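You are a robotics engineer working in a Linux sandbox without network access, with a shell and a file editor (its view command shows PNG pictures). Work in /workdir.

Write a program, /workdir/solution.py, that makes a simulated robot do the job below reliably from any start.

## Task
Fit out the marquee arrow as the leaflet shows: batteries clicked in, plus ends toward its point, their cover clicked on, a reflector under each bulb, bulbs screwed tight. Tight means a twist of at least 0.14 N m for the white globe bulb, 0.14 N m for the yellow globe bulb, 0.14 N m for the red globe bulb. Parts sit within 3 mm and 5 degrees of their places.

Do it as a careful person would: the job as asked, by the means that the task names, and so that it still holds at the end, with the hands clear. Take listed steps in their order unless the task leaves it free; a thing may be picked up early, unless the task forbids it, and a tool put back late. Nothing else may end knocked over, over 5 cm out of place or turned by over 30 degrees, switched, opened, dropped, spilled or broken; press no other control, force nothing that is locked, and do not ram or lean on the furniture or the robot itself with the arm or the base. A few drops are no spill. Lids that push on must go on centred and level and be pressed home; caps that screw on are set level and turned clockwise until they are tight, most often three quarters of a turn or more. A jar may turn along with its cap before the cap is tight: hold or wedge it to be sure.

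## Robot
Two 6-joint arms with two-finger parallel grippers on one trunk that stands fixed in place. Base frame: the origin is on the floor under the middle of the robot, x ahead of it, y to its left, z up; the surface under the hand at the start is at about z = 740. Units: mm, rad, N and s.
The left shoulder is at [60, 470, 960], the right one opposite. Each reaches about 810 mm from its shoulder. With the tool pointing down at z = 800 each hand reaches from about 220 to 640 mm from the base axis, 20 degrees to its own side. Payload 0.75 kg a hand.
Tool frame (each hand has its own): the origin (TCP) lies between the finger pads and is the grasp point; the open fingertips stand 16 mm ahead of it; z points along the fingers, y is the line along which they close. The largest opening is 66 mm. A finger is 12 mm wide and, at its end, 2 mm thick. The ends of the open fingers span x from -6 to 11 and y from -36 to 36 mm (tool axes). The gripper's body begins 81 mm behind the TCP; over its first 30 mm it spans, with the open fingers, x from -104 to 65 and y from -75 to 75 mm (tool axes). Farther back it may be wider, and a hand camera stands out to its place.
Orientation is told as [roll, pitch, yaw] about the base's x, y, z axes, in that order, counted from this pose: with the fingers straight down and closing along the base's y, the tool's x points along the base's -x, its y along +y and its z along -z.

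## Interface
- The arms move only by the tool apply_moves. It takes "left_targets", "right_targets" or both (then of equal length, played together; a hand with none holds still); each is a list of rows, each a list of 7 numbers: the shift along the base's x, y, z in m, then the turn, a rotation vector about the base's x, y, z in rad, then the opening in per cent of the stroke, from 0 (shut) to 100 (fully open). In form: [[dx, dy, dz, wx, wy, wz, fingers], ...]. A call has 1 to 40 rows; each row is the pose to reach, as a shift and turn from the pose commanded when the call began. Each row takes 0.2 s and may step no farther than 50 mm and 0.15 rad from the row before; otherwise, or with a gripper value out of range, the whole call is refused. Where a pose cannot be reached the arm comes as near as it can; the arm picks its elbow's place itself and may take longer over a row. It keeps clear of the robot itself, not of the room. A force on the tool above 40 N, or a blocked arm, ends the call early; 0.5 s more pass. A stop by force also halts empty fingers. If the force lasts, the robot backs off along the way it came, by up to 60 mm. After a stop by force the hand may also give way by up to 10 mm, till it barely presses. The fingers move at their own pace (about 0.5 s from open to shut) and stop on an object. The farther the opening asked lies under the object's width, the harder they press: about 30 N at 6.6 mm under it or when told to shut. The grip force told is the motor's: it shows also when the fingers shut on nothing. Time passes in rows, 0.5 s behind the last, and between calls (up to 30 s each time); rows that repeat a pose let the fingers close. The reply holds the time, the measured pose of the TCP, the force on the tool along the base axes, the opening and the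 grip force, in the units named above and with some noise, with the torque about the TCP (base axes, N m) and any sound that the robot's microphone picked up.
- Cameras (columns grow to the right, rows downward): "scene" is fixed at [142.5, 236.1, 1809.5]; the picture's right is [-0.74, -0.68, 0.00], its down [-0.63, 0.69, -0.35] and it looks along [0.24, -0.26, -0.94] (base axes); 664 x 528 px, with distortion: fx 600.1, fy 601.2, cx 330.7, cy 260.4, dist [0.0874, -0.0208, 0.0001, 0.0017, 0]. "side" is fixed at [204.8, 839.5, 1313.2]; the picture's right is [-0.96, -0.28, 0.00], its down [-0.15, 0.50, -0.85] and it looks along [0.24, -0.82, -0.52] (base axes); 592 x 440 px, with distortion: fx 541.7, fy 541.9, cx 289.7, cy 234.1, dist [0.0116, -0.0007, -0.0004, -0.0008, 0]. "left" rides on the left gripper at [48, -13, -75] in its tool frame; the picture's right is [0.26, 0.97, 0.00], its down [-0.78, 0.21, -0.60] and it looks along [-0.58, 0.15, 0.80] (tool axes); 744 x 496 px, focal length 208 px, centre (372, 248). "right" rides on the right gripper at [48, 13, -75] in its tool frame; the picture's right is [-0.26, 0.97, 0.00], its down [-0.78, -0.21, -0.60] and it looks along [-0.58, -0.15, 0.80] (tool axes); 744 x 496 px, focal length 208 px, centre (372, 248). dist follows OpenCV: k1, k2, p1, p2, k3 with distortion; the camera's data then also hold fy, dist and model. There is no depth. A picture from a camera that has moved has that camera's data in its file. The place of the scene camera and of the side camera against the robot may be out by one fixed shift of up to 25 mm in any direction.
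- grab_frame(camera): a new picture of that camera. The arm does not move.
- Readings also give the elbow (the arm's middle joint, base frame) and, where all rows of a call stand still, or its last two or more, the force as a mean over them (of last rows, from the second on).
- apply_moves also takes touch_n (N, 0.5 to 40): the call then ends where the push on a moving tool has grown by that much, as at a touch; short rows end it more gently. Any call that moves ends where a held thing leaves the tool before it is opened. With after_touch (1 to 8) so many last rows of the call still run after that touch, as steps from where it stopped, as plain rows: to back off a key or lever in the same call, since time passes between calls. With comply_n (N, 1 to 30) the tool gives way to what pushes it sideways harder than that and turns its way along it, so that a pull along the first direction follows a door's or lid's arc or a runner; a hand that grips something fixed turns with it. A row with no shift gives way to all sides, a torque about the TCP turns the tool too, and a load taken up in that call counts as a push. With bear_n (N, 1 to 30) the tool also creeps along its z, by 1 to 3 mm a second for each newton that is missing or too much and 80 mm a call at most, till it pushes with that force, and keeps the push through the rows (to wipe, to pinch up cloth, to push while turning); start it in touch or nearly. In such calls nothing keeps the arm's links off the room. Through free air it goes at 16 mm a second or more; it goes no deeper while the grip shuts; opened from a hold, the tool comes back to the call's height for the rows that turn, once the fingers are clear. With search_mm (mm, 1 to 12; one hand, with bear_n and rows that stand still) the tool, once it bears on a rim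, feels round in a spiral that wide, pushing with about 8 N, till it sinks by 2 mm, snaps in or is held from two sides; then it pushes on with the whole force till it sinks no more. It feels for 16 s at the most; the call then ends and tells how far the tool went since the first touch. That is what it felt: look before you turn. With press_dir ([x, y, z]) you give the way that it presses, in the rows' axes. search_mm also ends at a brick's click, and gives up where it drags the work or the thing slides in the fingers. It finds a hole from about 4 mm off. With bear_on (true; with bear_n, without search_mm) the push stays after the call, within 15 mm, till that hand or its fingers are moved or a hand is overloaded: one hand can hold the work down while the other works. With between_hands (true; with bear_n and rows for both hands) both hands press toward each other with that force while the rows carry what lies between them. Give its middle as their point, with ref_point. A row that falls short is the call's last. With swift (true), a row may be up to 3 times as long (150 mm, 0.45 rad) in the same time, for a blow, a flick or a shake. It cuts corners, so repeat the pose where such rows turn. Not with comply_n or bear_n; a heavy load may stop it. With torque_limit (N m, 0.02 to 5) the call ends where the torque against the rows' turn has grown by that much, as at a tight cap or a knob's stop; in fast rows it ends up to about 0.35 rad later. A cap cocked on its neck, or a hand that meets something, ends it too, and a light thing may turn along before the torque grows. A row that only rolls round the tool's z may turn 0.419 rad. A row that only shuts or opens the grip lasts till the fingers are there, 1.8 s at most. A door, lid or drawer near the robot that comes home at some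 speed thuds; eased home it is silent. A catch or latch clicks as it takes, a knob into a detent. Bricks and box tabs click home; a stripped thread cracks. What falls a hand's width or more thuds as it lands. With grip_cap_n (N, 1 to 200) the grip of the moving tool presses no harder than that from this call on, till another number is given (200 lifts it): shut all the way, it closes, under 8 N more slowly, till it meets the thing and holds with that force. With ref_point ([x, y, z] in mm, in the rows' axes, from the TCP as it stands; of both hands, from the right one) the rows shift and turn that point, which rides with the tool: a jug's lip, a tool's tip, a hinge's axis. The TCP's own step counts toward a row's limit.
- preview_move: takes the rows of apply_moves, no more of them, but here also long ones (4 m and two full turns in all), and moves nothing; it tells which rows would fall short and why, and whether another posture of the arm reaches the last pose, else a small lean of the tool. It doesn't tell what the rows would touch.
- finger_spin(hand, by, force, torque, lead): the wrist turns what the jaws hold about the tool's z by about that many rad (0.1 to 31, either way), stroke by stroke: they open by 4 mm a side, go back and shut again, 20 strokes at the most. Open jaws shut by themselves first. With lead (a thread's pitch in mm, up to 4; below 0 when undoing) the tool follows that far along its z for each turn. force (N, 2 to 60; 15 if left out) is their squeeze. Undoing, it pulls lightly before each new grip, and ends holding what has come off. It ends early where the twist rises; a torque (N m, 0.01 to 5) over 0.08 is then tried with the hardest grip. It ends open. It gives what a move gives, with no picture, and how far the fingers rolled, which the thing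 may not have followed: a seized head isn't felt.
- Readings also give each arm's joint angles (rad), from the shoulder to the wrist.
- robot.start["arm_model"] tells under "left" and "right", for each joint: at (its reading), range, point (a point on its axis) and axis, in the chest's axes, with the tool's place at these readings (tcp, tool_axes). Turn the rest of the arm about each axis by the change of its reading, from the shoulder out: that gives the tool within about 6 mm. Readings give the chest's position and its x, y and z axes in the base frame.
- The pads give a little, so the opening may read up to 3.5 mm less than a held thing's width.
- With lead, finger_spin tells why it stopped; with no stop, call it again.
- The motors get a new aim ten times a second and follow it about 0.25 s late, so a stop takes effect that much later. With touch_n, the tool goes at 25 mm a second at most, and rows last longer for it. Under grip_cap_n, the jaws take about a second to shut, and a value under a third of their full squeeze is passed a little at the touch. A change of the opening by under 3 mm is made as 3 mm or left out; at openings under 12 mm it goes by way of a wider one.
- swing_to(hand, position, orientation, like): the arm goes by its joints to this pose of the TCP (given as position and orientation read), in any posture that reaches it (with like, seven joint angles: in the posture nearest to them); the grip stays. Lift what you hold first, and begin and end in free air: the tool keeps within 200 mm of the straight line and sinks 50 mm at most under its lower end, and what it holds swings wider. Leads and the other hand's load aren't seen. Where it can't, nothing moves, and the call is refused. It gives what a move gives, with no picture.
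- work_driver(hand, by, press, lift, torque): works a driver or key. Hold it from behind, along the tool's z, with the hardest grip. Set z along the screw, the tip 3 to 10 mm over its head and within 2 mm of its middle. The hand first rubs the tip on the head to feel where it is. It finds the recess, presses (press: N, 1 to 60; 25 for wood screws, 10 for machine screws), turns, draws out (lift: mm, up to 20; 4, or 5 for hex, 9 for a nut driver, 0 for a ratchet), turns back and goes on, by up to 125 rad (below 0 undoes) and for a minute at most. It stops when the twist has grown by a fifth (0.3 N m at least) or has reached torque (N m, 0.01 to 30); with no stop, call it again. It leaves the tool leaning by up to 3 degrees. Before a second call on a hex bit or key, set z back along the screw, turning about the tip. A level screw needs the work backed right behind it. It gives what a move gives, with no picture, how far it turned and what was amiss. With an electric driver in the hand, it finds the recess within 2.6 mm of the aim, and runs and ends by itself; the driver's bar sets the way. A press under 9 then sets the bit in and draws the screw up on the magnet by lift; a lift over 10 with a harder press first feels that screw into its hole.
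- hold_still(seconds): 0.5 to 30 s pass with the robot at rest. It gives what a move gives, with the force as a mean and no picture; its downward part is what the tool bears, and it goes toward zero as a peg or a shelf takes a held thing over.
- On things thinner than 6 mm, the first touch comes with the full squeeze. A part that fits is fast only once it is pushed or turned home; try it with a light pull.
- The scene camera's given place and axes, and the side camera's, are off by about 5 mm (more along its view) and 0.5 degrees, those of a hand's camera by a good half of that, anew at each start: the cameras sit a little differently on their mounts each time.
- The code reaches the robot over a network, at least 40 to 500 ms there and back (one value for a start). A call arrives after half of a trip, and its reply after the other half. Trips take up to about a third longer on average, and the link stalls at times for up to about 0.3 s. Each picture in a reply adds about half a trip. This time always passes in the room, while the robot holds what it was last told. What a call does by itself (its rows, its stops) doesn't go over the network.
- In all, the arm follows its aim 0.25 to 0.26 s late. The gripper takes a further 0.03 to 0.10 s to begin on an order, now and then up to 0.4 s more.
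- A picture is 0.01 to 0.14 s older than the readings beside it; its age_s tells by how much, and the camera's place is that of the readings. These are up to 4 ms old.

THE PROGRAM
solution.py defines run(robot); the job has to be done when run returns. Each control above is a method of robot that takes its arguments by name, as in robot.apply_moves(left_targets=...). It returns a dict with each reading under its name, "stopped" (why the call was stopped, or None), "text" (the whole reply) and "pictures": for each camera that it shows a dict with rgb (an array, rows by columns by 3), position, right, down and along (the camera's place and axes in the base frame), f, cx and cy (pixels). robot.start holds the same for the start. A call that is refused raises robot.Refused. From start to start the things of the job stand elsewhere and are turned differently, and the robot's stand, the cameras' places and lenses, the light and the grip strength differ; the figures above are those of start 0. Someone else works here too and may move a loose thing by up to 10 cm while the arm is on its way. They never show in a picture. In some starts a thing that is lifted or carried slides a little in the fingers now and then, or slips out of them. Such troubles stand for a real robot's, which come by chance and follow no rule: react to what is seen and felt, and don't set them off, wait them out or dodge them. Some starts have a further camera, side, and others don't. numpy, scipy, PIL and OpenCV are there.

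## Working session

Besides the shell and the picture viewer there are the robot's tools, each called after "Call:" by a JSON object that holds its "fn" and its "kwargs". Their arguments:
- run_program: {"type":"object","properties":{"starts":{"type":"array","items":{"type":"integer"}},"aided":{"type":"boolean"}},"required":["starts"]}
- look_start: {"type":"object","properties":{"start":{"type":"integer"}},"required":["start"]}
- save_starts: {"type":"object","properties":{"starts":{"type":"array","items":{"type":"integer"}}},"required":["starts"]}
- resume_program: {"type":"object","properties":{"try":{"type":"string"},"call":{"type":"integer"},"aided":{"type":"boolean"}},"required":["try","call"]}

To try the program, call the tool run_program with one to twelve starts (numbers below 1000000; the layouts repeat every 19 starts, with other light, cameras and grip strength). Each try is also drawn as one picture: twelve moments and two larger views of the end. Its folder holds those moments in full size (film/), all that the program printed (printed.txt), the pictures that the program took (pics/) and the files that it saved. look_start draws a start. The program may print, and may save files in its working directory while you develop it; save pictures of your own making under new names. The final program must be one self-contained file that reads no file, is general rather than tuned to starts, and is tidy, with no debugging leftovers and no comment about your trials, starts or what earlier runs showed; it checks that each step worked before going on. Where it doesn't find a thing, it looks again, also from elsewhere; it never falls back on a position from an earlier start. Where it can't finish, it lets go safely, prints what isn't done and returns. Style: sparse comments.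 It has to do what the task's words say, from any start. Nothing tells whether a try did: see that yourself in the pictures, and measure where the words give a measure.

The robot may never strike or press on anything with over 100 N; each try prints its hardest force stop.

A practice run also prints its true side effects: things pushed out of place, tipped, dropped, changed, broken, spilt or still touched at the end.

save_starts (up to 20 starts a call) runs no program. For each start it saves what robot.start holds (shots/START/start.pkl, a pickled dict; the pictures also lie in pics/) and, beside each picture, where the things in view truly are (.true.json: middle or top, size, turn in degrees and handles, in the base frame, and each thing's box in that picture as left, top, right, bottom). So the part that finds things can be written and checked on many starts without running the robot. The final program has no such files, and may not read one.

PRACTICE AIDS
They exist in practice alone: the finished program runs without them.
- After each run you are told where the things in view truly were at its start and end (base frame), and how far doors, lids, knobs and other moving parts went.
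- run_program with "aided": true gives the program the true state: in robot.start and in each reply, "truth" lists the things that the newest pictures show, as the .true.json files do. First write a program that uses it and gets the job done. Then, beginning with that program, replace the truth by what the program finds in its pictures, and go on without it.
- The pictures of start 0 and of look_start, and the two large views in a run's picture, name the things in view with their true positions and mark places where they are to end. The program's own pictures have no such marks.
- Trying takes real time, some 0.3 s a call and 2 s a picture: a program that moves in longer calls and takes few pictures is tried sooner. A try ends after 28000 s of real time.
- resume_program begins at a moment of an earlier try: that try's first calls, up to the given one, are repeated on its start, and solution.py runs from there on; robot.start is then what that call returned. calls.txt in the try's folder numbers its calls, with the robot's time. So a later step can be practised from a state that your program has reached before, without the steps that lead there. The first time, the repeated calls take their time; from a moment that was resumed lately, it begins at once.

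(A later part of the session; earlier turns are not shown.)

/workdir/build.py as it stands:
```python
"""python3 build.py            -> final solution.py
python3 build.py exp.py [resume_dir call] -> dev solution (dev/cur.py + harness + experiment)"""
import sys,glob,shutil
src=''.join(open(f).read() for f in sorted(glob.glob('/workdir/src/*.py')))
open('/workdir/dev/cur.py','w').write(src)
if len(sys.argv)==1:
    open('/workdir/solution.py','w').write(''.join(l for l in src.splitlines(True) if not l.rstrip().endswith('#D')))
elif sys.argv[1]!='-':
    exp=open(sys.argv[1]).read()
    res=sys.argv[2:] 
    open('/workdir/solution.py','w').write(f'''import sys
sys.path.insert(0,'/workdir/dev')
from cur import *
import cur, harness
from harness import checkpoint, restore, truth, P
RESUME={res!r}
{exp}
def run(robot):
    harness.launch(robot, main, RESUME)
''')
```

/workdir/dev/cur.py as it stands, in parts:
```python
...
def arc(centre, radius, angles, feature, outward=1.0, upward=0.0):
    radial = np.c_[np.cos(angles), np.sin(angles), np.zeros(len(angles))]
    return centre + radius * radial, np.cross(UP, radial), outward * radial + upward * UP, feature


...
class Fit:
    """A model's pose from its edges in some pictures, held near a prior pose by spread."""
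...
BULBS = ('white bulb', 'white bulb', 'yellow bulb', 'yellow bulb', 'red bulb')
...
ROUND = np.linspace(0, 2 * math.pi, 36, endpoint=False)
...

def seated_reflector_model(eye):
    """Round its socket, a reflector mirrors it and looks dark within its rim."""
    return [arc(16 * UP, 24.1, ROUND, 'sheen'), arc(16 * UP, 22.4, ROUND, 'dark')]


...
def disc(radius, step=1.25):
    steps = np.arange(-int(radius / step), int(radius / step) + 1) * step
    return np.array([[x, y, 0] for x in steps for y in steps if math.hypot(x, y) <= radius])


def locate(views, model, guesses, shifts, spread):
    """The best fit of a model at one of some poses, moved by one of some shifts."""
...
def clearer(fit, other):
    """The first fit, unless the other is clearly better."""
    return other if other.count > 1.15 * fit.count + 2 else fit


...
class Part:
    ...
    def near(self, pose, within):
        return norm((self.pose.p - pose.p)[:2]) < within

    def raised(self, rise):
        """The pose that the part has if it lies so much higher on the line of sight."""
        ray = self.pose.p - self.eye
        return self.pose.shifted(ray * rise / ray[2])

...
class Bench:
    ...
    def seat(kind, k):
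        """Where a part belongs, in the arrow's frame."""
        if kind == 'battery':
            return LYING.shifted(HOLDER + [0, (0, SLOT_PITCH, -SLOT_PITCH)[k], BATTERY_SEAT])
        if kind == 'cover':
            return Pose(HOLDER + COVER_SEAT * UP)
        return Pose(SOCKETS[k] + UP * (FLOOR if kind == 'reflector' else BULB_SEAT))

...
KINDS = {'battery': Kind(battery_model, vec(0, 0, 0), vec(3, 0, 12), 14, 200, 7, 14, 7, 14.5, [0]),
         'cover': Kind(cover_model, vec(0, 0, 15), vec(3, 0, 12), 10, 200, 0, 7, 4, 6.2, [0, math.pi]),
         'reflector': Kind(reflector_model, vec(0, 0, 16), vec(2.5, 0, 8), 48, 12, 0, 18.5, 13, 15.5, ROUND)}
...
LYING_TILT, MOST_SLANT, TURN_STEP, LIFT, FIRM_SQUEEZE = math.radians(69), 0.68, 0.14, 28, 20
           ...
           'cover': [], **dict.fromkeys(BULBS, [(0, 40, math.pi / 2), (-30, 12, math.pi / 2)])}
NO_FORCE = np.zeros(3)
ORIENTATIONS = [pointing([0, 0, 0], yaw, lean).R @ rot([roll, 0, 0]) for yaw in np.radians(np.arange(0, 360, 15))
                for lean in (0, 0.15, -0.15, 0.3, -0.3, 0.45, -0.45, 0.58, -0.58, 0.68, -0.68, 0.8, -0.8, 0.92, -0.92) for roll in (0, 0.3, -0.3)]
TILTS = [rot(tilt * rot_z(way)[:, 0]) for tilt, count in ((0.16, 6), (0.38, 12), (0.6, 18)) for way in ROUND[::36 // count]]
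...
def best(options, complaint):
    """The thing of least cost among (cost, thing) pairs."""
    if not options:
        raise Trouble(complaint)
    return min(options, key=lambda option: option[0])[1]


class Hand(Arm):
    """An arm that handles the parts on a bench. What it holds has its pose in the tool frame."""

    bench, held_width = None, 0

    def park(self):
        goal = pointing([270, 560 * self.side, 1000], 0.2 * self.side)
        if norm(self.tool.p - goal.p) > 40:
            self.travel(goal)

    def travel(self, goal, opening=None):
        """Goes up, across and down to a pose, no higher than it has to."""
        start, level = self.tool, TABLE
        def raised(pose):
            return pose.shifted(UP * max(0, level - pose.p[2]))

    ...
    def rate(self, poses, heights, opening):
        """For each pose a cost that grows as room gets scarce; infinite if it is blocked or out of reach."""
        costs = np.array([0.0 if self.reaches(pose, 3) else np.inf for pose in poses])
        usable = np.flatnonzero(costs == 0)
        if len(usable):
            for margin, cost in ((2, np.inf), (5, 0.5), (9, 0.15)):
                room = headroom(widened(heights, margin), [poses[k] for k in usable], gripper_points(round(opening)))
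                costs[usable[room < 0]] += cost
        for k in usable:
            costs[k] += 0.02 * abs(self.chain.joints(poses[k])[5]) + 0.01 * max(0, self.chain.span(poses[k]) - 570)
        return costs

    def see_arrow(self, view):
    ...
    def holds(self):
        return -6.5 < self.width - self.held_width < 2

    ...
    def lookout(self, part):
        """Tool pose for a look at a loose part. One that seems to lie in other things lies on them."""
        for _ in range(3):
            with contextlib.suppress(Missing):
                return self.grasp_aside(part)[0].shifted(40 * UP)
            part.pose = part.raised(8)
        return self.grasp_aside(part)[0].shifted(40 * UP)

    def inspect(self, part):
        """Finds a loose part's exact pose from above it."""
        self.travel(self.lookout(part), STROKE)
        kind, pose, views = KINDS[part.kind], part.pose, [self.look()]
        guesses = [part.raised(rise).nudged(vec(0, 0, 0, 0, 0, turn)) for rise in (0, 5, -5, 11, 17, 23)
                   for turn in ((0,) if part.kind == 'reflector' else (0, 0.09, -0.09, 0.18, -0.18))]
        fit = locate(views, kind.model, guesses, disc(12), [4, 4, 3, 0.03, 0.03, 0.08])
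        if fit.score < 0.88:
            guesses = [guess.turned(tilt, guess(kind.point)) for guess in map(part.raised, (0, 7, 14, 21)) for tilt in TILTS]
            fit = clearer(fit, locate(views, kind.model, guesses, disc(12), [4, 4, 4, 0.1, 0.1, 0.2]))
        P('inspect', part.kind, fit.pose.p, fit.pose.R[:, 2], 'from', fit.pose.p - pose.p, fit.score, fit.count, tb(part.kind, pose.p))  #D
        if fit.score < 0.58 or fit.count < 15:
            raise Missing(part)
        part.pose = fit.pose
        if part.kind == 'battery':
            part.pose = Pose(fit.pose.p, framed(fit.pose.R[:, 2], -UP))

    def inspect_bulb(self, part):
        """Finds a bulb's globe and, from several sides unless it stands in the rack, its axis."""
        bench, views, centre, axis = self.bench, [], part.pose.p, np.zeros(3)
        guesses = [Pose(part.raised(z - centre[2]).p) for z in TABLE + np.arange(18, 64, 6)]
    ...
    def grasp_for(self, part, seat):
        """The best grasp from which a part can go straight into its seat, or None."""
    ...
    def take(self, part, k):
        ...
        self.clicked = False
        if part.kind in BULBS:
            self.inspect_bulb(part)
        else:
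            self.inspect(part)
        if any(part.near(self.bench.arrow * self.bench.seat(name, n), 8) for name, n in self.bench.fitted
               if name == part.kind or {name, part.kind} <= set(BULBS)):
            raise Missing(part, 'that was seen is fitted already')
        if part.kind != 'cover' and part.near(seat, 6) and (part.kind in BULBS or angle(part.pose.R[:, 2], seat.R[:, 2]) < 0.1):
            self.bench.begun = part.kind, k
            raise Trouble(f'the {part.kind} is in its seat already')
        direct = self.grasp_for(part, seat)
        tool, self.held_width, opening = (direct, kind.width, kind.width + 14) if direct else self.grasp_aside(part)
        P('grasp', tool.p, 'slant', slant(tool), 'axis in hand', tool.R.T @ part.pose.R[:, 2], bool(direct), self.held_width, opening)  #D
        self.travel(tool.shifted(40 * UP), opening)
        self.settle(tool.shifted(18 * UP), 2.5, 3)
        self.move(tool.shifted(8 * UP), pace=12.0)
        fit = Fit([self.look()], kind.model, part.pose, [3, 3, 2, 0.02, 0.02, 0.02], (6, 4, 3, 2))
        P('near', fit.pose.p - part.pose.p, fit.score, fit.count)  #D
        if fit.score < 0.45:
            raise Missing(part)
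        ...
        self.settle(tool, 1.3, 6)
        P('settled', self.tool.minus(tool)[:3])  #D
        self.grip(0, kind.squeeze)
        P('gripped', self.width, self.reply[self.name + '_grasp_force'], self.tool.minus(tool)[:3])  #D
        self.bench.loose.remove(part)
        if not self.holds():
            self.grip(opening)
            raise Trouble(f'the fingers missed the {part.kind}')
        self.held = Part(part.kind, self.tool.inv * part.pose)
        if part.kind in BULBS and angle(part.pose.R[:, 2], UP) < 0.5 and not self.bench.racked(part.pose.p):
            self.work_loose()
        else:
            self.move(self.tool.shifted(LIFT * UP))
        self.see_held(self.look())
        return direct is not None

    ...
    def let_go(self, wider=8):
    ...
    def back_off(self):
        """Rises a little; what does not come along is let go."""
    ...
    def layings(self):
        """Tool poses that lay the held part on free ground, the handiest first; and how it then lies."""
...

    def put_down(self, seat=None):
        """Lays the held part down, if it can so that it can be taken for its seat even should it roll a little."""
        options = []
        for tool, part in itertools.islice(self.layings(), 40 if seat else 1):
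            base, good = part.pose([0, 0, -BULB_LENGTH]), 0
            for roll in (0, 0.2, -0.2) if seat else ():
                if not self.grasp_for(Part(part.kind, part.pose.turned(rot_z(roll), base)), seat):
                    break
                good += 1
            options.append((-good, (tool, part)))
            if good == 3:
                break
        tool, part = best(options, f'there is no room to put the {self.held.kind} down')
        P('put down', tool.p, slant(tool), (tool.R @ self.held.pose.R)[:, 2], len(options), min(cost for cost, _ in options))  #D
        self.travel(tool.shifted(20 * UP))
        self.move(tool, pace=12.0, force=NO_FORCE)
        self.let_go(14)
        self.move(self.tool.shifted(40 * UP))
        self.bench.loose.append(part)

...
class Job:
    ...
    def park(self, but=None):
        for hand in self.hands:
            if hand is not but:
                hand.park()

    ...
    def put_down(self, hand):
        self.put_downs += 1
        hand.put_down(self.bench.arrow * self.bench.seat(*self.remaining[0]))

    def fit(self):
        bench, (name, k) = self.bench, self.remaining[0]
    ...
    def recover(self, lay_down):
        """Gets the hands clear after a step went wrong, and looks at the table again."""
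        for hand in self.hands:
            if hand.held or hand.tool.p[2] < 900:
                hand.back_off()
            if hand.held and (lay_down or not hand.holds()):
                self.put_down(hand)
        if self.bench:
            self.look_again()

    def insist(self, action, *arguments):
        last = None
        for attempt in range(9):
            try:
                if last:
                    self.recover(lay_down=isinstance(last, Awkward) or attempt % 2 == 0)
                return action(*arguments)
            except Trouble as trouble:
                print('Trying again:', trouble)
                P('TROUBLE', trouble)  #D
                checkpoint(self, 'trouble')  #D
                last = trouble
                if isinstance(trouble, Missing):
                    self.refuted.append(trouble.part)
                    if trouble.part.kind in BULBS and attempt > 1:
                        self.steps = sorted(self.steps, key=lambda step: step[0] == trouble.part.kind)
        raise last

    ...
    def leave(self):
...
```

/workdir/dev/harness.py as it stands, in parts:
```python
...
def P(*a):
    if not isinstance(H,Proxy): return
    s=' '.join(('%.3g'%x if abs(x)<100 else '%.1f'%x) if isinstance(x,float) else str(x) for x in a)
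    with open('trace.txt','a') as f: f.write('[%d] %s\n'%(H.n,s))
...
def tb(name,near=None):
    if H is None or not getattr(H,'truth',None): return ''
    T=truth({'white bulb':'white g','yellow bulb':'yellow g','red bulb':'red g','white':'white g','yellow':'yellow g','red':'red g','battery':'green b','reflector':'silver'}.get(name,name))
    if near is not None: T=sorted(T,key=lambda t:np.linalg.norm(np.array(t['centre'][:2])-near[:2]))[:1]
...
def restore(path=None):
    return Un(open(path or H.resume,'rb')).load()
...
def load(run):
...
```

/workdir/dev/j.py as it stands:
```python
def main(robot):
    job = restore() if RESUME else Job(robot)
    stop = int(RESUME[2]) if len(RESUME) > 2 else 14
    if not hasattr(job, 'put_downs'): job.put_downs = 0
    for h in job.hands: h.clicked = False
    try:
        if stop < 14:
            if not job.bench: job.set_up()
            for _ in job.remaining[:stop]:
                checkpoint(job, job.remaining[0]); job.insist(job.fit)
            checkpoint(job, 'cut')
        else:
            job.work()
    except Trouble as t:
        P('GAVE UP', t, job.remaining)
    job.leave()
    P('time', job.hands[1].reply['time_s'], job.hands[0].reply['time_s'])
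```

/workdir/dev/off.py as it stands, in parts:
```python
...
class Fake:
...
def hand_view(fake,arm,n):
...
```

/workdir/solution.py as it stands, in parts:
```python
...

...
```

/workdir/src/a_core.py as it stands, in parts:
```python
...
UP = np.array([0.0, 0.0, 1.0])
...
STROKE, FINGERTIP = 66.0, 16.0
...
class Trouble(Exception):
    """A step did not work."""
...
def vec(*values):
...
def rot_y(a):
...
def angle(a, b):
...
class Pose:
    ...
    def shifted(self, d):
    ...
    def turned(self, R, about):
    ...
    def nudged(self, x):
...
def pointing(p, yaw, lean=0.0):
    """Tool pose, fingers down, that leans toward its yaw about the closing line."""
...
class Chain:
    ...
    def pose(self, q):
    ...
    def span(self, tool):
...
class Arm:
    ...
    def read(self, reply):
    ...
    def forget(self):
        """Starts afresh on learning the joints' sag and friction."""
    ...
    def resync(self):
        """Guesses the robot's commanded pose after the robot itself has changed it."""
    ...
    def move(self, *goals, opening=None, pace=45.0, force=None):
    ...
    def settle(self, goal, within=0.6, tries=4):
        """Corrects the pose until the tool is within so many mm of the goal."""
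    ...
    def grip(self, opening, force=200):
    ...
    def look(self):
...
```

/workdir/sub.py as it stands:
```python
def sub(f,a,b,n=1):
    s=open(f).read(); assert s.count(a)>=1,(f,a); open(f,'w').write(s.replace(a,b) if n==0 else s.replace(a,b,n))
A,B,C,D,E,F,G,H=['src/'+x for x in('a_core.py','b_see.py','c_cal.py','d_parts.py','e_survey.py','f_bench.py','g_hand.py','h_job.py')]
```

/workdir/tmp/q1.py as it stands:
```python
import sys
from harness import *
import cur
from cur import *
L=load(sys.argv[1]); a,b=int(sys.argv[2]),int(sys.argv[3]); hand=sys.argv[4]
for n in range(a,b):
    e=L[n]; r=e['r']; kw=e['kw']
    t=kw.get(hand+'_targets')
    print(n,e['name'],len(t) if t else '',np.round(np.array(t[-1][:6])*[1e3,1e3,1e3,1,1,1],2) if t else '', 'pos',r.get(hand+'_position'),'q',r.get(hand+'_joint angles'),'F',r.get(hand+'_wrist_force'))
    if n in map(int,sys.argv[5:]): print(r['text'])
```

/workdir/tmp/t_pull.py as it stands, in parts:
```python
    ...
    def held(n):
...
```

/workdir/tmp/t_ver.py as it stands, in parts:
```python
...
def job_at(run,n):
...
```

```bash
cd /workdir; sed -n 10,52p src/f_bench.py; grep -n "kind.model\|KINDS\[name\].model" src/*.py | cut -c1-170; cat > tmp/q4.py <<'EOF'
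from t_ver import *
run='050_start154';L=load(run);F=Fake(L)
for r0,zh in ((23.3,16),(23.0,16),(23.6,16),(23.3,18)):
  def flipped_model(eye):
    return [arc(16 * UP, r0, ROUND, 'metal'), arc(zh * UP, 10, ROUND[::2], 'sheen', -1)]
  for n in (334,349,364,340,344,259,278,306)[:8 if (r0,zh)==(23.3,16) else 5]:
    J=job_at(run,n);h=J.hands[0];v=hand_view(F,h,n)
    p={259:(405.5,114.8,740),278:(420.4,110,740),306:(513.6,368,744)}.get(n,(348,43,745))
    fl=locate([v],flipped_model,[Pose(p).shifted(z*UP) for z in (0,5,-5)],disc(12),[4,4,3,.03,.03,.08])
    print(r0,zh,n,'flip',fl.pose.p,fl.pose.R[:,2],round(fl.score,2),fl.count)
EOF
./py tmp/q4.py
```

```text
# Balls, as x, y, z and radius in its own frame, that together hold a part.
BALLS = {'battery': [[0, 0, z, 7.5] for z in range(-20, 21, 5)],
         'reflector': [[r * math.cos(a), r * math.sin(a), z, 5] for a in ROUND[::2] for r, z in ((20, 12), (12, 5))],
         'cover': ([[x, y, 4, 6] for x in range(-28, 29, 7) for y in range(-24, 25, 8)]
                   + [[x, 0, 15, 6] for x in range(-10, 11, 5)]),
         **dict.fromkeys(BULBS, [[0, 0, 0, GLOBE], [0, 0, -19, 9.5], [0, 0, -27, 6.5], [0, 0, -32, 6.5]])}


class Part:
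    def __init__(self, kind, pose, eye=None, score=1.0):
        self.kind, self.pose, self.eye, self.score = kind, pose, eye, score

    def near(self, pose, within):
        return norm((self.pose.p - pose.p)[:2]) < within

    def raised(self, rise):
        """The pose that the part has if it lies so much higher on the line of sight."""
        ray = self.pose.p - self.eye
        return self.pose.shifted(ray * rise / ray[2])

    def in_line(self, pose, within):
        """Whether that pose lies on the line of sight along which the part was seen."""
        return norm(np.cross(unit(self.pose.p - self.eye), pose.p - self.eye)) < within

    @property
    def surface(self):
        balls = self.balls
        return np.vstack([balls[:, :3] + balls[:, 3:] * way for way in ALL_WAYS])

    @property
    def balls(self):
        balls = np.array(BALLS[self.kind], float)
        return np.c_[self.pose(balls[:, :3]), balls[:, 3]]


class Awkward(Trouble):
    """The held part has to be laid down and taken anew."""


class Missing(Trouble):
    def __init__(self, part, complaint='is not where it was seen'):
        super().__init__(f'the {part.kind} {complaint}')
        self.part = part
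src/g_hand.py:115:        fit = Fit(views, kind.model, guesses[0], spread, (5, 3, 2, 2))
src/g_hand.py:116:        fit = clearer(fit, locate(views, kind.model, guesses, disc(8)[:, [0, 2, 1]], spread))
src/g_hand.py:141:        fit = locate(views, kind.model, guesses, disc(12), [4, 4, 3, 0.03, 0.03, 0.08])
src/g_hand.py:144:            fit = clearer(fit, locate(views, kind.model, guesses, disc(12), [4, 4, 4, 0.1, 0.1, 0.2]))
src/g_hand.py:275:        fit = Fit([self.look()], kind.model, part.pose, [3, 3, 2, 0.02, 0.02, 0.02], (6, 4, 3, 2))
src/h_job.py:108:            model = globe_model if name in BULBS else KINDS[name].model
23.3 16 334 flip [347.96  43.46 745.01] [-0.01 -0.01  1.  ] 0.61 33
23.3 16 349 flip [347.9   42.68 744.46] [0.   0.01 1.  ] 0.69 37
23.3 16 364 flip [348.02  42.81 744.42] [-0.  0.  1.] 0.65 35
23.3 16 340 flip [347.77  43.08 744.9 ] [ 0.01 -0.01  1.  ] 0.65 35
23.3 16 344 flip [348.    42.86 744.27] [-0.  0.  1.] 0.67 36
23.3 16 259 flip [404.87 115.82 743.57] [-0.    0.01  1.  ] 0.59 32
23.3 16 278 flip [419.59 111.57 743.85] [ 0.   -0.01  1.  ] 0.65 35
23.3 16 306 flip [512.34 368.08 747.82] [0. 0. 1.] 0.7 38
23.0 16 334 flip [348.05  43.11 747.03] [-0.   -0.01  1.  ] 0.65 35
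23.0 16 349 flip [346.9   43.36 746.95] [ 0.02 -0.    1.  ] 0.74 40
23.0 16 364 flip [347.62  43.23 745.82] [-0.01  0.01  1.  ] 0.65 35
23.0 16 340 flip [347.02  42.71 747.13] [ 0.02 -0.    1.  ] 0.7 38
23.0 16 344 flip [347.43  43.4  746.69] [ 0. -0.  1.] 0.69 37
23.6 16 334 flip [347.79  43.8  743.16] [-0.01 -0.01  1.  ] 0.63 34
23.6 16 349 flip [348.07  42.33 743.43] [0.01 0.   1.  ] 0.69 37
23.6 16 364 flip [348.33  42.44 743.16] [0. 0. 1.] 0.63 34
23.6 16 340 flip [348.28  43.27 743.26] [ 0.01 -0.    1.  ] 0.65 35
23.6 16 344 flip [348.39  42.5  742.37] [ 0. -0.  1.] 0.67 36
23.3 18 334 flip [347.8   43.29 745.82] [-0.  0.  1.] 0.76 41
23.3 18 349 flip [347.9   42.71 744.46] [0.   0.01 1.  ] 0.8 43
23.3 18 364 flip [348.    42.82 744.42] [-0.  0.  1.] 0.78 42
23.3 18 340 flip [347.74  43.07 744.94] [ 0.01 -0.    1.  ] 0.8 43
23.3 18 344 flip [347.77  43.1  745.03] [ 0.01 -0.01  1.  ] 0.83 45
```

```bash
cd /workdir; cat > tmp/q4.py <<'EOF'
from t_ver import *
run='050_start154';L=load(run);F=Fake(L)
V=[hand_view(F,job_at(run,n).hands[0],n) for n in (334,349,364,340,344)]
for zh in (14,16,18,20):
  row=[]
  for r in (9,9.4,9.8,10.2,10.6,11):
    def m(eye): return [arc(16 * UP, 23.3, ROUND, 'metal'), arc(zh * UP, r, ROUND[::2], 'sheen', -1)]
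    row.append(np.mean([Fit([v],m,Pose((347.9,43,744.7)),[4,4,3,.03,.03,.08],(3,2,2)).count for v in V]))
  print(zh,row)
EOF
./py tmp/q4.py
```

```text
14 [np.float64(37.2), np.float64(35.8), np.float64(35.6), np.float64(41.6), np.float64(44.8), np.float64(47.8)]
16 [np.float64(35.6), np.float64(34.8), np.float64(34.8), np.float64(37.0), np.float64(52.2), np.float64(52.6)]
18 [np.float64(35.2), np.float64(36.4), np.float64(41.0), np.float64(43.2), np.float64(46.6), np.float64(45.6)]
20 [np.float64(38.6), np.float64(40.8), np.float64(41.0), np.float64(40.8), np.float64(41.0), np.float64(40.6)]
```

```bash
cd /workdir; cat > tmp/e26.py <<'EOF'
from sub import *
sub(D, """def seated_reflector_model(eye):
""", """def upturned_reflector_model(eye):
    return [arc(16 * UP, 23.3, ROUND, 'metal'), arc(16 * UP, 10.8, ROUND[::2], 'sheen', -1)]


def seated_reflector_model(eye):
""")
sub(F, """class Part:
    def __init__(self, kind, pose, eye=None, score=1.0):
        self.kind, self.pose, self.eye, self.score = kind, pose, eye, score
""", """class Part:
    \"\"\"A loose or held part. A reflector that lies upturned has the pose of an upright one in its place.\"\"\"

    upturned = False  #D
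    def __init__(self, kind, pose, eye=None, score=1.0, upturned=False):
        self.kind, self.pose, self.eye, self.score, self.upturned = kind, pose, eye, score, upturned

    @property
    def model(self):
        return upturned_reflector_model if self.upturned else KINDS[self.kind].model
""")
sub(G, """        fit = Fit(views, kind.model, guesses[0], spread, (5, 3, 2, 2))
        fit = clearer(fit, locate(views, kind.model, guesses, disc(8)[:, [0, 2, 1]], spread))
""", """        fit = Fit(views, held.model, guesses[0], spread, (5, 3, 2, 2))
        fit = clearer(fit, locate(views, held.model, guesses, disc(8)[:, [0, 2, 1]], spread))
""")
sub(G, """        self.travel(self.lookout(part), STROKE)
        kind, pose, views = KINDS[part.kind], part.pose, [self.look()]
        guesses = [part.raised(rise).nudged(vec(0, 0, 0, 0, 0, turn)) for rise in (0, 5, -5, 11, 17, 23)
                   for turn in ((0,) if part.kind == 'reflector' else (0, 0.09, -0.09, 0.18, -0.18))]
        fit = locate(views, kind.model, guesses, disc(12), [4, 4, 3, 0.03, 0.03, 0.08])
        if fit.score < 0.88:
            guesses = [guess.turned(tilt, guess(kind.point)) for guess in map(part.raised, (0, 7, 14, 21)) for tilt in TILTS]
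            fit = clearer(fit, locate(views, kind.model, guesses, disc(12), [4, 4, 4, 0.1, 0.1, 0.2]))
        P('inspect', part.kind, fit.pose.p, fit.pose.R[:, 2], 'from', fit.pose.p - pose.p, fit.score, fit.count, tb(part.kind, pose.p))  #D
""", """        self.travel(self.lookout(part), STROKE)
        kind, views = KINDS[part.kind], [self.look()]
        level = [part.raised(rise).nudged(vec(0, 0, 0, 0, 0, turn)) for rise in (0, 5, -5, 11, 17, 23)
                 for turn in ((0,) if part.kind == 'reflector' else (0, 0.09, -0.09, 0.18, -0.18))]
        tilted = [guess.turned(tilt, guess(kind.point)) for guess in map(part.raised, (0, 7, 14, 21)) for tilt in TILTS]

        def find(model):
            fit = locate(views, model, level, disc(12), [4, 4, 3, 0.03, 0.03, 0.08])
            return clearer(fit, locate(views, model, tilted, disc(12), [4, 4, 4, 0.1, 0.1, 0.2])) if fit.score < 0.88 else fit

        fit, part.upturned = find(kind.model), False
        if part.kind == 'reflector' and fit.score < 0.88:
            other = find(upturned_reflector_model)
            P('upturned?', other.score, other.count, 'upright', fit.score, fit.count)  #D
            if other.score > max(0.8, fit.score + 0.08):
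                fit, part.upturned = other, True
        P('inspect', part.kind, fit.pose.p, fit.pose.R[:, 2], 'from', fit.pose.p - part.pose.p, fit.score, fit.count, tb(part.kind, part.pose.p))  #D
""")
sub(G, """        if part.kind != 'cover' and part.near(seat, 6) and (part.kind in BULBS or angle(part.pose.R[:, 2], seat.R[:, 2]) < 0.1):
""", """        aligned = part.kind in BULBS or (not part.upturned and angle(part.pose.R[:, 2], seat.R[:, 2]) < 0.1)
        if part.kind != 'cover' and part.near(seat, 6) and aligned:
""")
sub(G, """        direct = self.grasp_for(part, seat)
        tool,""", """        direct = None if part.upturned else self.grasp_for(part, seat)
        tool,""")
sub(G, "fit = Fit([self.look()], kind.model, part.pose,", "fit = Fit([self.look()], part.model, part.pose,")
sub(G, "self.held = Part(part.kind, self.tool.inv * part.pose)\n", "self.held = Part(part.kind, self.tool.inv * part.pose, upturned=part.upturned)\n")
sub(G, """    def put_down(self, seat=None):
""", """    def turn_over(self):
        \"\"\"Rights the held reflector: it is set down flat, then on its edge, and each time taken anew, leaning back.\"\"\"
        def hold(centre, yaw, lean, pad=vec(3, 0, 10)):
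            R = pointing(centre, yaw, lean).R
            return Pose(centre - R @ pad, R)

        heights, back, quarter, kind = self.bench.heights(), -0.62, math.pi / 2, KINDS['reflector']
        spots = [part.pose.p for _, part in itertools.islice(self.layings(), 8)]
        options = [(self.rate([hold(spot + z * UP, yaw, lean) for z, lean in ((10, back), (24, back), (24, back + quarter))],
                              heights, kind.width + 10).sum(), (spot, yaw)) for spot in spots for yaw in ROUND[::2]]
        spot, yaw = best([option for option in options if option[0] < np.inf], 'there is no room to turn the reflector over')
        for turn, height in ((0, 8), (quarter, 24)):
            top = self.held.pose.R[:, 2]
            tool = hold(spot + height * UP, yaw, math.atan2(-top[0], -top[2]) + turn, self.held.pose(8 * UP))
            self.travel(tool.shifted(20 * UP))
            self.settle(tool.shifted(6 * UP), 1.5)
            self.move(tool, pace=6.0, force=NO_FORCE)
            lying = self.tool * self.held.pose
            P('stood', turn, lying(8 * UP), lying.R[:, 2], self.force)  #D
            self.let_go(10)
            self.settle(hold(vec(*lying(8 * UP)[:2], spot[2] + max(height, 10)), yaw, back), 1.0)
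            self.grip(0, kind.squeeze)
            P('regripped', self.width, self.tool.p)  #D
            if not self.holds():
                raise Trouble('the fingers missed the reflector')
            self.held = Part('reflector', self.tool.inv * lying, upturned=True)
            self.move(self.tool.shifted(LIFT * UP))
        self.held = Part('reflector', self.held.pose * Pose(16 * UP, rot_y(math.pi)))

    def put_down(self, seat=None):
""")
sub(H, """        self.put_downs += 1
        hand.put_down(""", """        self.put_downs += 1
        if hand.held.upturned:
            hand.turn_over()
        hand.put_down(""")
sub(H, "if hand.held and (lay_down or not hand.holds()):", "if hand.held and (lay_down or hand.held.upturned or not hand.holds()):")
EOF
python3 -c "import sys; sys.path.insert(0,'/workdir'); exec(open('tmp/e26.py').read())"; sed -i "s/^    for h in job.hands: h.clicked = False/    for h in job.hands:\n        h.clicked = False\n        if not hasattr(h, 'first_bias'): h.first_bias = h.bias.copy()/" dev/j.py; ls runs/050_start154/ck | sort -n | tail -12 | tr '\n' ' '; python3 build.py dev/j.py 050_start154 329 2
```

```text
268.pkl 304.pkl 327.pkl 329.pkl 334.pkl 344.pkl 349.pkl 359.pkl 364.pkl 374.pkl 379.pkl 389.pkl 
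```

Call:
{"fn": "resume_program", "kwargs": {"try": "050_start154", "call": 329, "aided": true}}

```text
start 154: the program ran to its end; ended at 640 s after 87 calls; force stops 0; side effects: none; picture: runs/051_start154/film.png
truly, at the start (base frame, mm): red marquee arrow middle [457.0, 23.0, 752.0], turned -178.0 degrees; silver reflector middle [420.0, 406.0, 752.0], turned 90.0 degrees; silver reflector middle [420.0, 328.0, 752.0], turned 90.0 degrees; silver reflector middle [419.0, 250.0, 752.0], turned 90.0 degrees; silver reflector middle [515.0, 369.0, 752.0], turned 90.0 degrees; silver reflector middle [559.0, 291.0, 752.0], turned -156.0 degrees; green battery middle [335.0, 398.0, 751.0], turned -90.0 degrees; green battery middle [335.0, 328.0, 751.0], turned 90.0 degrees; green battery middle [334.0, 258.0, 751.0], turned -90.0 degrees; battery cover middle [359.0, -311.0, 754.0], turned -117.0 degrees; white globe bulb middle [447.0, -393.0, 775.0], turned 91.0 degrees; white globe bulb middle [572.0, -274.0, 773.0], turned -58.0 degrees; yellow globe bulb middle [538.0, -425.0, 775.0], turned 91.0 degrees; yellow globe bulb middle [446.0, -313.0, 775.0], turned 91.0 degrees; red globe bulb middle [537.0, -351.0, 775.0], turned 91.0 degrees; reflector tray middle [445.0, 328.0, 746.0], turned -90.0 degrees
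truly, at the end (base frame, mm): red marquee arrow middle [372.0, -21.0, 752.0], turned 149.0 degrees; silver reflector middle [430.0, -55.0, 753.0], turned 109.0 degrees; silver reflector middle [347.0, 45.0, 753.0], turned 112.0 degrees; silver reflector middle [370.0, -21.0, 753.0], turned -162.0 degrees; silver reflector middle [301.0, -32.0, 753.0], turned 99.0 degrees; silver reflector middle [275.0, 36.0, 753.0], turned -162.0 degrees; green battery middle [490.0, -92.0, 756.0], turned 149.0 degrees; green battery middle [481.0, -107.0, 756.0], turned 149.0 degrees; green battery middle [500.0, -76.0, 756.0], turned 149.0 degrees; battery cover middle [490.0, -92.0, 769.0], turned 149.0 degrees; white globe bulb middle [447.0, -393.0, 775.0], turned 91.0 degrees; white globe bulb middle [572.0, -274.0, 773.0], turned -58.0 degrees; yellow globe bulb middle [538.0, -425.0, 775.0], turned 91.0 degrees; yellow globe bulb middle [446.0, -313.0, 775.0], turned 91.0 degrees; red globe bulb middle [537.0, -351.0, 775.0], turned 91.0 degrees; reflector tray middle [444.0, 328.0, 746.0], turned -90.0 degrees
Trying again: the reflector is not where it was seen
```

```bash
cd /workdir; W=190 ./trc 051_start154 90 | grep -v "listed .* bulb\|trays\| arrow \["
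```

```text
[329] checkpoint ('reflector', 3)
[331] upturned? 0.0741 4 upright 0.111 5
[331] inspect reflector [560.87 270.7 768.27] [0.56 0.14 0.81] from [2.1 -18.51 24.24] 0.111 5 TRUE [487, 308, 752] y-151 t0
[331] TROUBLE the reflector is not where it was seen
[331] checkpoint trouble
[334] listed reflector [488. 306. 744.] 0.824 TRUE [487, 308, 752] y-151 t0
[334] listed reflector [347. 44. 740.] 0.794 TRUE [347, 45, 753] y-124 t180
[336] upturned? 0.926 50 upright 0.667 36
[336] inspect reflector [348.1 42.69 744.41] [-0.01 0. 1.] from [1.48 -0.85 4.42] 0.926 50 TRUE [347, 45, 753] y-124 t180
[336] grasp [349.14 40.63 768.43] slant 0.00965 axis in hand [-0. -0. -1.] False 48 62
[341] near [-0.09 -0.07 0.03] 0.981 53
[343] settled [0.69 -0.07 0.59]
[344] gripped 47.4 10 [0.99 -1.17 0.67]
[346] held [4.43 0.06 23.71] [-0.03 -0. -1.] moved [0.27 0.37 -0.92 -2.57 27.21 0.06] 0.652 30
[349] stood 0 [358.49 374.58 752.64] [-0. -0. 1.] [-5. 2.1 2.2]
[354] regripped 47.4 [360.24 367.17 761.65]
[359] stood 1.57 [357.7 374.39 769.81] [-0.18 0.98 -0.01] [-4.5 0.2 6.4]
[366] regripped 46.2 [361.93 363.88 775.68]
[367] put down [363.73 370.37 763.78] 0.92 [-0. -0.03 1.] 1 -3
[374] inspect reflector [362.79 363.64 745.46] [0.06 -0.03 1.] from [2.79 -2.36 0.98] 0.981 53 TRUE [364, 366, 753] y149 t4
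[374] grasp [366.58 361.96 769.23] slant 0.069 axis in hand [0. 0. -1.] True 48 62
[378] near [-0.05 0.08 0.07] 1 54
[379] settled [-0.73 0.03 0.29]
[380] gripped 47.1 9.5 [0.37 0.26 -0.02]
[382] held [3.51 -0.12 24.07] [-0.01 0.01 -1.] moved [0.7 0.31 0.09 6.75 -0.89 -0.1] 0.978 45
[384] held [3.5 -0.06 24.23] [-0.01 0.02 -1.] moved [-0.01 0.06 0.16 2.36 1.23 -0.01] 1 46
[386] held [3.67 -0.09 23.96] [-0.01 0.01 -1.] moved [0.17 -0.03 -0.28 -0.43 5.6 -0.02] 1 46
[389] peck 0 [-1.08 0.49 13.97] [-2.7 3.5 2.8]
[390] set [0.41 -1.44 1.2] [-0.3 -1. 3.3]
[394] seated reflector 3 [0.69 -0.86 -0.29 4.12 -3.66 0.01] 0.778 56 TRUE [347, 45, 753] y112 t0
[394] checkpoint ('reflector', 4)
[396] inspect reflector [487.2 306.91 744.] [0. -0. 1.] from [-0.77 1.07 -0.03] 1 54 TRUE [488, 309, 752] y-151 t0
[396] grasp [489.64 306. 767.99] slant 0.00433 axis in hand [-0. -0. -1.] True 48 62
[400] near [0.28 -0.03 -0.05] 1 54
[401] settled [-0.95 0.42 -0.13]
[402] gripped 46.7 10.3 [0.05 0.03 -0.84]
[404] held [3.04 0.07 23.42] [0. -0. -1.] moved [0.49 0.12 0.26 -1.39 -3.1 -0.01] 0.956 43
[406] held [3.2 0.08 23.29] [-0.01 -0. -1.] moved [0.16 0.01 -0.12 -1.57 6.84 0.02] 0.978 44
[408] held [3.26 0.05 23.18] [-0.01 -0.01 -1.] moved [0.06 -0.03 -0.11 -3.6 0.49 0.03] 0.978 44
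[410] peck 0 [0.73 0.84 13.86] [-1.1 -1.1 2.3]
[411] set [-0.89 -0. 1.41] [0.1 -1.7 2.4]
[415] seated reflector 4 [-0.28 0.56 -0.45 4.66 3.81 -0.] 0.931 67 TRUE [275, 36, 753] y-162 t0
[415] checkpoint cut
[416] time 322.5 640.3
[416] end; real 113 s cpu 11 s
```

```bash
cd /workdir; cat > tmp/e27.py <<'EOF'
from sub import *
sub(G, "    bench, held_width = None, 0\n", "    bench, held_width, variety = None, 0, 0.0\n")
sub(G, """self.chain.span(poses[k]) - 570)
        return costs
""", """self.chain.span(poses[k]) - 570)
        return costs + self.variety * CHANCE.random(len(poses))
""")
sub(G, "NO_FORCE = np.zeros(3)\n", "NO_FORCE, CHANCE = np.zeros(3), np.random.default_rng(0)\n")
sub(H, """        last = None
        for attempt in range(9):
            try:
""", """        \"\"\"Tries an action again and again; later attempts vary the hands' poses.\"\"\"
        last = None
        for attempt in range(9):
            for hand in self.hands:
                hand.variety = 0.12 * max(0, attempt - 2)
            try:
""")
EOF
python3 -c "import sys; sys.path.insert(0,'/workdir'); exec(open('tmp/e27.py').read())"; cat > dev/k.py <<'EOF'
def main(robot):
    job = restore()
    for h in job.hands:
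        h.clicked = False; h.first_bias = h.bias.copy()
    h = job.hands[0]
    h.back_off()
    goal = pointing([320, 560, 775], 0.0, -0.68)
    try:
        h.move(goal.shifted(120 * UP)); h.move(goal.shifted(40 * UP)); P('at', h.tool.p)
        h.settle(goal.shifted(18 * UP), 2.5, 3); P('at', h.tool.p)
        h.move(goal.shifted(8 * UP), pace=12.0); P('at', h.tool.p)
        h.move(goal)
    except Trouble as t:
        P('caught', t, h.tool.p, h.bias - h.first_bias)
    h.back_off(); P('at', h.tool.p)
    h.park(); P('parked', h.tool.p, h.bias - h.first_bias)
    h.bias = h.bias + vec(0.05, 0.12, -0.1, 0.1, 0.1, 0.1); h.resync()
    P('corrupted')
    job.insist(job.fit)
    P('bias', h.bias - h.first_bias)
    job.leave()
EOF
python3 build.py dev/k.py 050_start154 329
```

```text
(no output)
```

Call:
{"fn": "resume_program", "kwargs": {"try": "050_start154", "call": 329, "aided": true}}

```text
start 154: the program ran to its end; ended at 642 s after 78 calls; force stops 0; side effects: none; picture: runs/052_start154/film.png
truly, at the start (base frame, mm): red marquee arrow middle [457.0, 23.0, 752.0], turned -178.0 degrees; silver reflector middle [420.0, 406.0, 752.0], turned 90.0 degrees; silver reflector middle [420.0, 328.0, 752.0], turned 90.0 degrees; silver reflector middle [419.0, 250.0, 752.0], turned 90.0 degrees; silver reflector middle [515.0, 369.0, 752.0], turned 90.0 degrees; silver reflector middle [559.0, 291.0, 752.0], turned -156.0 degrees; green battery middle [335.0, 398.0, 751.0], turned -90.0 degrees; green battery middle [335.0, 328.0, 751.0], turned 90.0 degrees; green battery middle [334.0, 258.0, 751.0], turned -90.0 degrees; battery cover middle [359.0, -311.0, 754.0], turned -117.0 degrees; white globe bulb middle [447.0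, -393.0, 775.0], turned 91.0 degrees; white globe bulb middle [572.0, -274.0, 773.0], turned -58.0 degrees; yellow globe bulb middle [538.0, -425.0, 775.0], turned 91.0 degrees; yellow globe bulb middle [446.0, -313.0, 775.0], turned 91.0 degrees; red globe bulb middle [537.0, -351.0, 775.0], turned 91.0 degrees; reflector tray middle [445.0, 328.0, 746.0], turned -90.0 degrees
truly, at the end (base frame, mm): red marquee arrow middle [372.0, -21.0, 752.0], turned 149.0 degrees; silver reflector middle [430.0, -55.0, 753.0], turned 109.0 degrees; silver reflector middle [346.0, 45.0, 753.0], turned 133.0 degrees; silver reflector middle [370.0, -21.0, 753.0], turned -162.0 degrees; silver reflector middle [301.0, -32.0, 753.0], turned 99.0 degrees; silver reflector middle [487.0, 308.0, 752.0], turned -151.0 degrees; green battery middle [481.0, -107.0, 756.0], turned 149.0 degrees; battery cover middle [490.0, -92.0, 769.0], turned 149.0 degrees; white globe bulb middle [447.0, -393.0, 775.0], turned 91.0 degrees; white globe bulb middle [572.0, -274.0, 773.0], turned -58.0 degrees; yellow globe bulb middle [538.0, -425.0, 775.0], turned 91.0 degrees; yellow globe bulb middle [446.0, -313.0, 775.0], turned 91.0 degrees; red globe bulb middle [537.0, -351.0, 775.0], turned 91.0 degrees; reflector tray middle [444.0, 328.0, 746.0], turned -90.0 degrees; bulb tray middle [447.0, -353.0, 749.0], turned -89.0 degrees; orange t-shirt middle [597.0, -640.0, 775.0], its own corners (two of the hem, then the upper outer ends) [[517.0, -635.0, 742.0], [592.0, -617.0, 741.0], [614.0, -738.0, 741.0], [537.0, -567.0, 743.0]], the middle of its top edge [689.0, -692.0, 742.0], 17% lying open
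Trying again: the reflector is not where it was seen
Trying again: the arm fell short
```

```bash
cd /workdir; W=200 ./trc 052_start154 120 | grep -v "listed .* bulb\|trays\| arrow \[\| held \[" | head -50
```

```text
[332] at [317.47 559.04 814.89]
[333] at [319.01 559.57 792.]
[334] at [320.17 560.48 782.56]
[336] at [320.92 560.46 805.13]
[337] parked [274.39 562.29 1003.28] [0. -0.01 0.02 -0.01 -0. -0.]
[337] corrupted
[339] upturned? 0.209 9 upright 0 0
[339] inspect reflector [553.75 280.88 761.03] [0. -0. 1.] from [-5.02 -8.33 17.] 0 0 TRUE [487, 308, 752] y-151 t0
[339] TROUBLE the reflector is not where it was seen
[339] checkpoint trouble
[341] TROUBLE the arm fell short
[341] checkpoint trouble
[342] listed reflector [488. 306. 744.] 0.829 TRUE [487, 308, 752] y-151 t0
[342] listed reflector [345. 44. 740.] 0.775 TRUE [347, 45, 753] y-124 t180
[344] upturned? 0.981 53 upright 0.722 39
[344] inspect reflector [347.91 43.49 744.67] [-0.01 -0.02 1.] from [3.19 -0.61 4.67] 0.981 53 TRUE [347, 45, 753] y-124 t180
[344] grasp [348.99 40.92 768.64] slant 0.0183 axis in hand [0. 0. -1.] False 48 62
[348] near [-0.03 -0.26 0.03] 0.963 52
[349] settled [-1.13 0.04 -0.94]
[350] gripped 47.1 9.7 [-1.84 1.03 -2.33]
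[355] stood 0 [332.95 341.79 752.39] [0. -0. 1.] [0. 0.8 4.3]
[361] regripped 47.1 [334.88 333.12 760.03]
[366] stood 1.57 [333.14 341.32 768.93] [-0.16 0.99 -0.] [-4.9 1.4 7.5]
[372] regripped 46 [335.24 332.78 775.6]
[373] put down [334.94 333.85 765.22] 0.68 [-0.08 -0.25 0.97] 1 -3
[380] inspect reflector [335.5 331.46 745.71] [-0.01 -0.1 0.99] from [1.5 -0.54 -1.56] 0.981 53 TRUE [336, 333, 754] y148 t5
[380] grasp [336.96 327.11 769.4] slant 0.105 axis in hand [-0. 0. -1.] True 48 62
[384] near [-0.27 0.16 0.05] 0.963 52
[385] settled [-0.77 -0.48 0.09]
[386] gripped 46 10 [-2.06 -0.37 -1.39]
[396] peck 0 [-1.45 0.84 16.99] [-1.3 -0.2 7.5]
[401] peck 1 [-0.68 0.04 13.91] [-0.4 -0.3 3.1]
[402] set [0.67 -0.15 0.79] [-2. 0.2 3.9]
[406] seated reflector 3 [0.01 -0.8 -0.2 6.19 -3.06 -0.] 0.764 55 TRUE [346, 45, 753] y133 t0
[406] bias [-0. 0.01 -0.02 0.01 0.03 -0.]
[407] end; real 105 s cpu 11 s
```

```bash
cd /workdir; python3 - <<'EOF'
s=open('dev/k.py').read()
s=s.replace("pointing([320, 560, 775], 0.0, -0.68)","pointing([322, 150, 775], 2.9, -0.68)")
s=s[:s.index("    h.bias = h.bias +")]+"    job.leave()\n"
open('dev/k.py','w').write(s)
EOF
python3 build.py dev/k.py 050_start154 329
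```

```text
(no output)
```

Call:
{"fn": "resume_program", "kwargs": {"try": "050_start154", "call": 329}}

```text
start 154: the program ran to its end; ended at 536 s after 8 calls; force stops 0; side effects: none; picture: runs/053_start154/film.png
truly, at the start (base frame, mm): red marquee arrow middle [457.0, 23.0, 752.0], turned -178.0 degrees; silver reflector middle [420.0, 406.0, 752.0], turned 90.0 degrees; silver reflector middle [420.0, 328.0, 752.0], turned 90.0 degrees; silver reflector middle [419.0, 250.0, 752.0], turned 90.0 degrees; silver reflector middle [515.0, 369.0, 752.0], turned 90.0 degrees; silver reflector middle [559.0, 291.0, 752.0], turned -156.0 degrees; green battery middle [335.0, 398.0, 751.0], turned -90.0 degrees; green battery middle [335.0, 328.0, 751.0], turned 90.0 degrees; green battery middle [334.0, 258.0, 751.0], turned -90.0 degrees; battery cover middle [359.0, -311.0, 754.0], turned -117.0 degrees; white globe bulb middle [447.0, -393.0, 775.0], turned 91.0 degrees; white globe bulb middle [572.0, -274.0, 773.0], turned -58.0 degrees; yellow globe bulb middle [538.0, -425.0, 775.0], turned 91.0 degrees; yellow globe bulb middle [446.0, -313.0, 775.0], turned 91.0 degrees; red globe bulb middle [537.0, -351.0, 775.0], turned 91.0 degrees; reflector tray middle [445.0, 328.0, 746.0], turned -90.0 degrees
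truly, at the end (base frame, mm): red marquee arrow middle [372.0, -21.0, 752.0], turned 149.0 degrees; silver reflector middle [430.0, -55.0, 753.0], turned 109.0 degrees; silver reflector middle [347.0, 45.0, 753.0], turned -124.0 degrees; silver reflector middle [370.0, -21.0, 753.0], turned -162.0 degrees; silver reflector middle [301.0, -32.0, 753.0], turned 99.0 degrees; silver reflector middle [487.0, 308.0, 752.0], turned -151.0 degrees; green battery middle [481.0, -107.0, 756.0], turned 149.0 degrees; battery cover middle [490.0, -92.0, 769.0], turned 149.0 degrees; white globe bulb middle [447.0, -393.0, 775.0], turned 91.0 degrees; white globe bulb middle [572.0, -274.0, 773.0], turned -58.0 degrees; yellow globe bulb middle [538.0, -425.0, 775.0], turned 91.0 degrees; yellow globe bulb middle [446.0, -313.0, 775.0], turned 91.0 degrees; red globe bulb middle [537.0, -351.0, 775.0], turned 91.0 degrees; bulb tray middle [447.0, -353.0, 749.0], turned -89.0 degrees; reflector tray middle [444.0, 328.0, 746.0], turned -90.0 degrees; orange t-shirt middle [597.0, -640.0, 775.0], its own corners (two of the hem, then the upper outer ends) [[517.0, -635.0, 742.0], [592.0, -617.0, 741.0], [614.0, -738.0, 741.0], [537.0, -567.0, 743.0]], the middle of its top edge [689.0, -692.0, 742.0], 17% lying open
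```

```bash
cd /workdir; cat runs/053_start154/trace.txt | cut -c1-200; ./py tmp/q1.py 053_start154 330 337 left | cut -c1-150
```

```text
[333] at [315.24 150.47 824.89]
[334] caught the arm cannot get there [315.35 150.26 824.4 ] [-0.    0.01 -0.01  0.02  0.02 -0.02]
[335] at [314.9  152.89 848.76]
[337] parked [ 274.35  565.52 1003.89] [ 0.01 -0.03  0.04 -0.01 -0.03  0.01]
[337] end; real 12 s cpu 1 s
330 apply_moves 2 [ 4.09 -1.44 46.6  -0.01 -0.03 -0.  ] pos [565.6, 289.9, 838.5] q [0.349, 0.759, 0.0, 1.147, -0.017, 1.216, 0.028] F [0.2, 0.5, -3.1
331 apply_moves 31 [-246.86 -132.13   36.67    0.9    -0.44   -2.65] pos [327.2, 157.3, 892.2] q [1.056, 0.108, 0.0, 2.183, -0.883, 0.534, -1.379] F [
332 apply_moves 5 [-17.9   -8.91   2.6    0.13  -0.09  -0.2 ] pos [310.6, 149.2, 894.8] q [1.127, 0.098, 0.0, 2.204, -0.976, 0.565, -1.487] F [3.7, -4
333 apply_moves 5 [ -0.89   3.8  -91.79   0.03   0.02   0.02] pos [308.9, 151.4, 823.5] q [1.127, 0.291, 0.0, 2.253, -1.337, 0.473, -1.065] F [0.6, -0
334 apply_moves 5 [ 10.34  -2.07 -29.49  -0.    -0.03   0.03] pos [309.0, 151.2, 823.0] q [1.129, 0.291, 0.0, 2.253, -1.34, 0.473, -1.065] F [0.5, 0.7
335 apply_moves 3 [ 3.11 -3.77 36.94 -0.02 -0.01  0.  ] pos [309.1, 153.3, 847.7] q [1.129, 0.22, 0.0, 2.241, -1.171, 0.51, -1.255] F [0.0, 0.4, -4.2]
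336 apply_moves 29 [-17.54 293.48 106.31  -1.09   0.43   2.52] pos [289.2, 439.2, 958.9] q [0.141, -0.489, 0.0, 2.391, -0.01, 1.059, -0.469] F [0.3, -
```

```bash
cd /workdir; cp -r src tmp/src_053
python3 build.py dev/j.py
```

```text
(no output)
```

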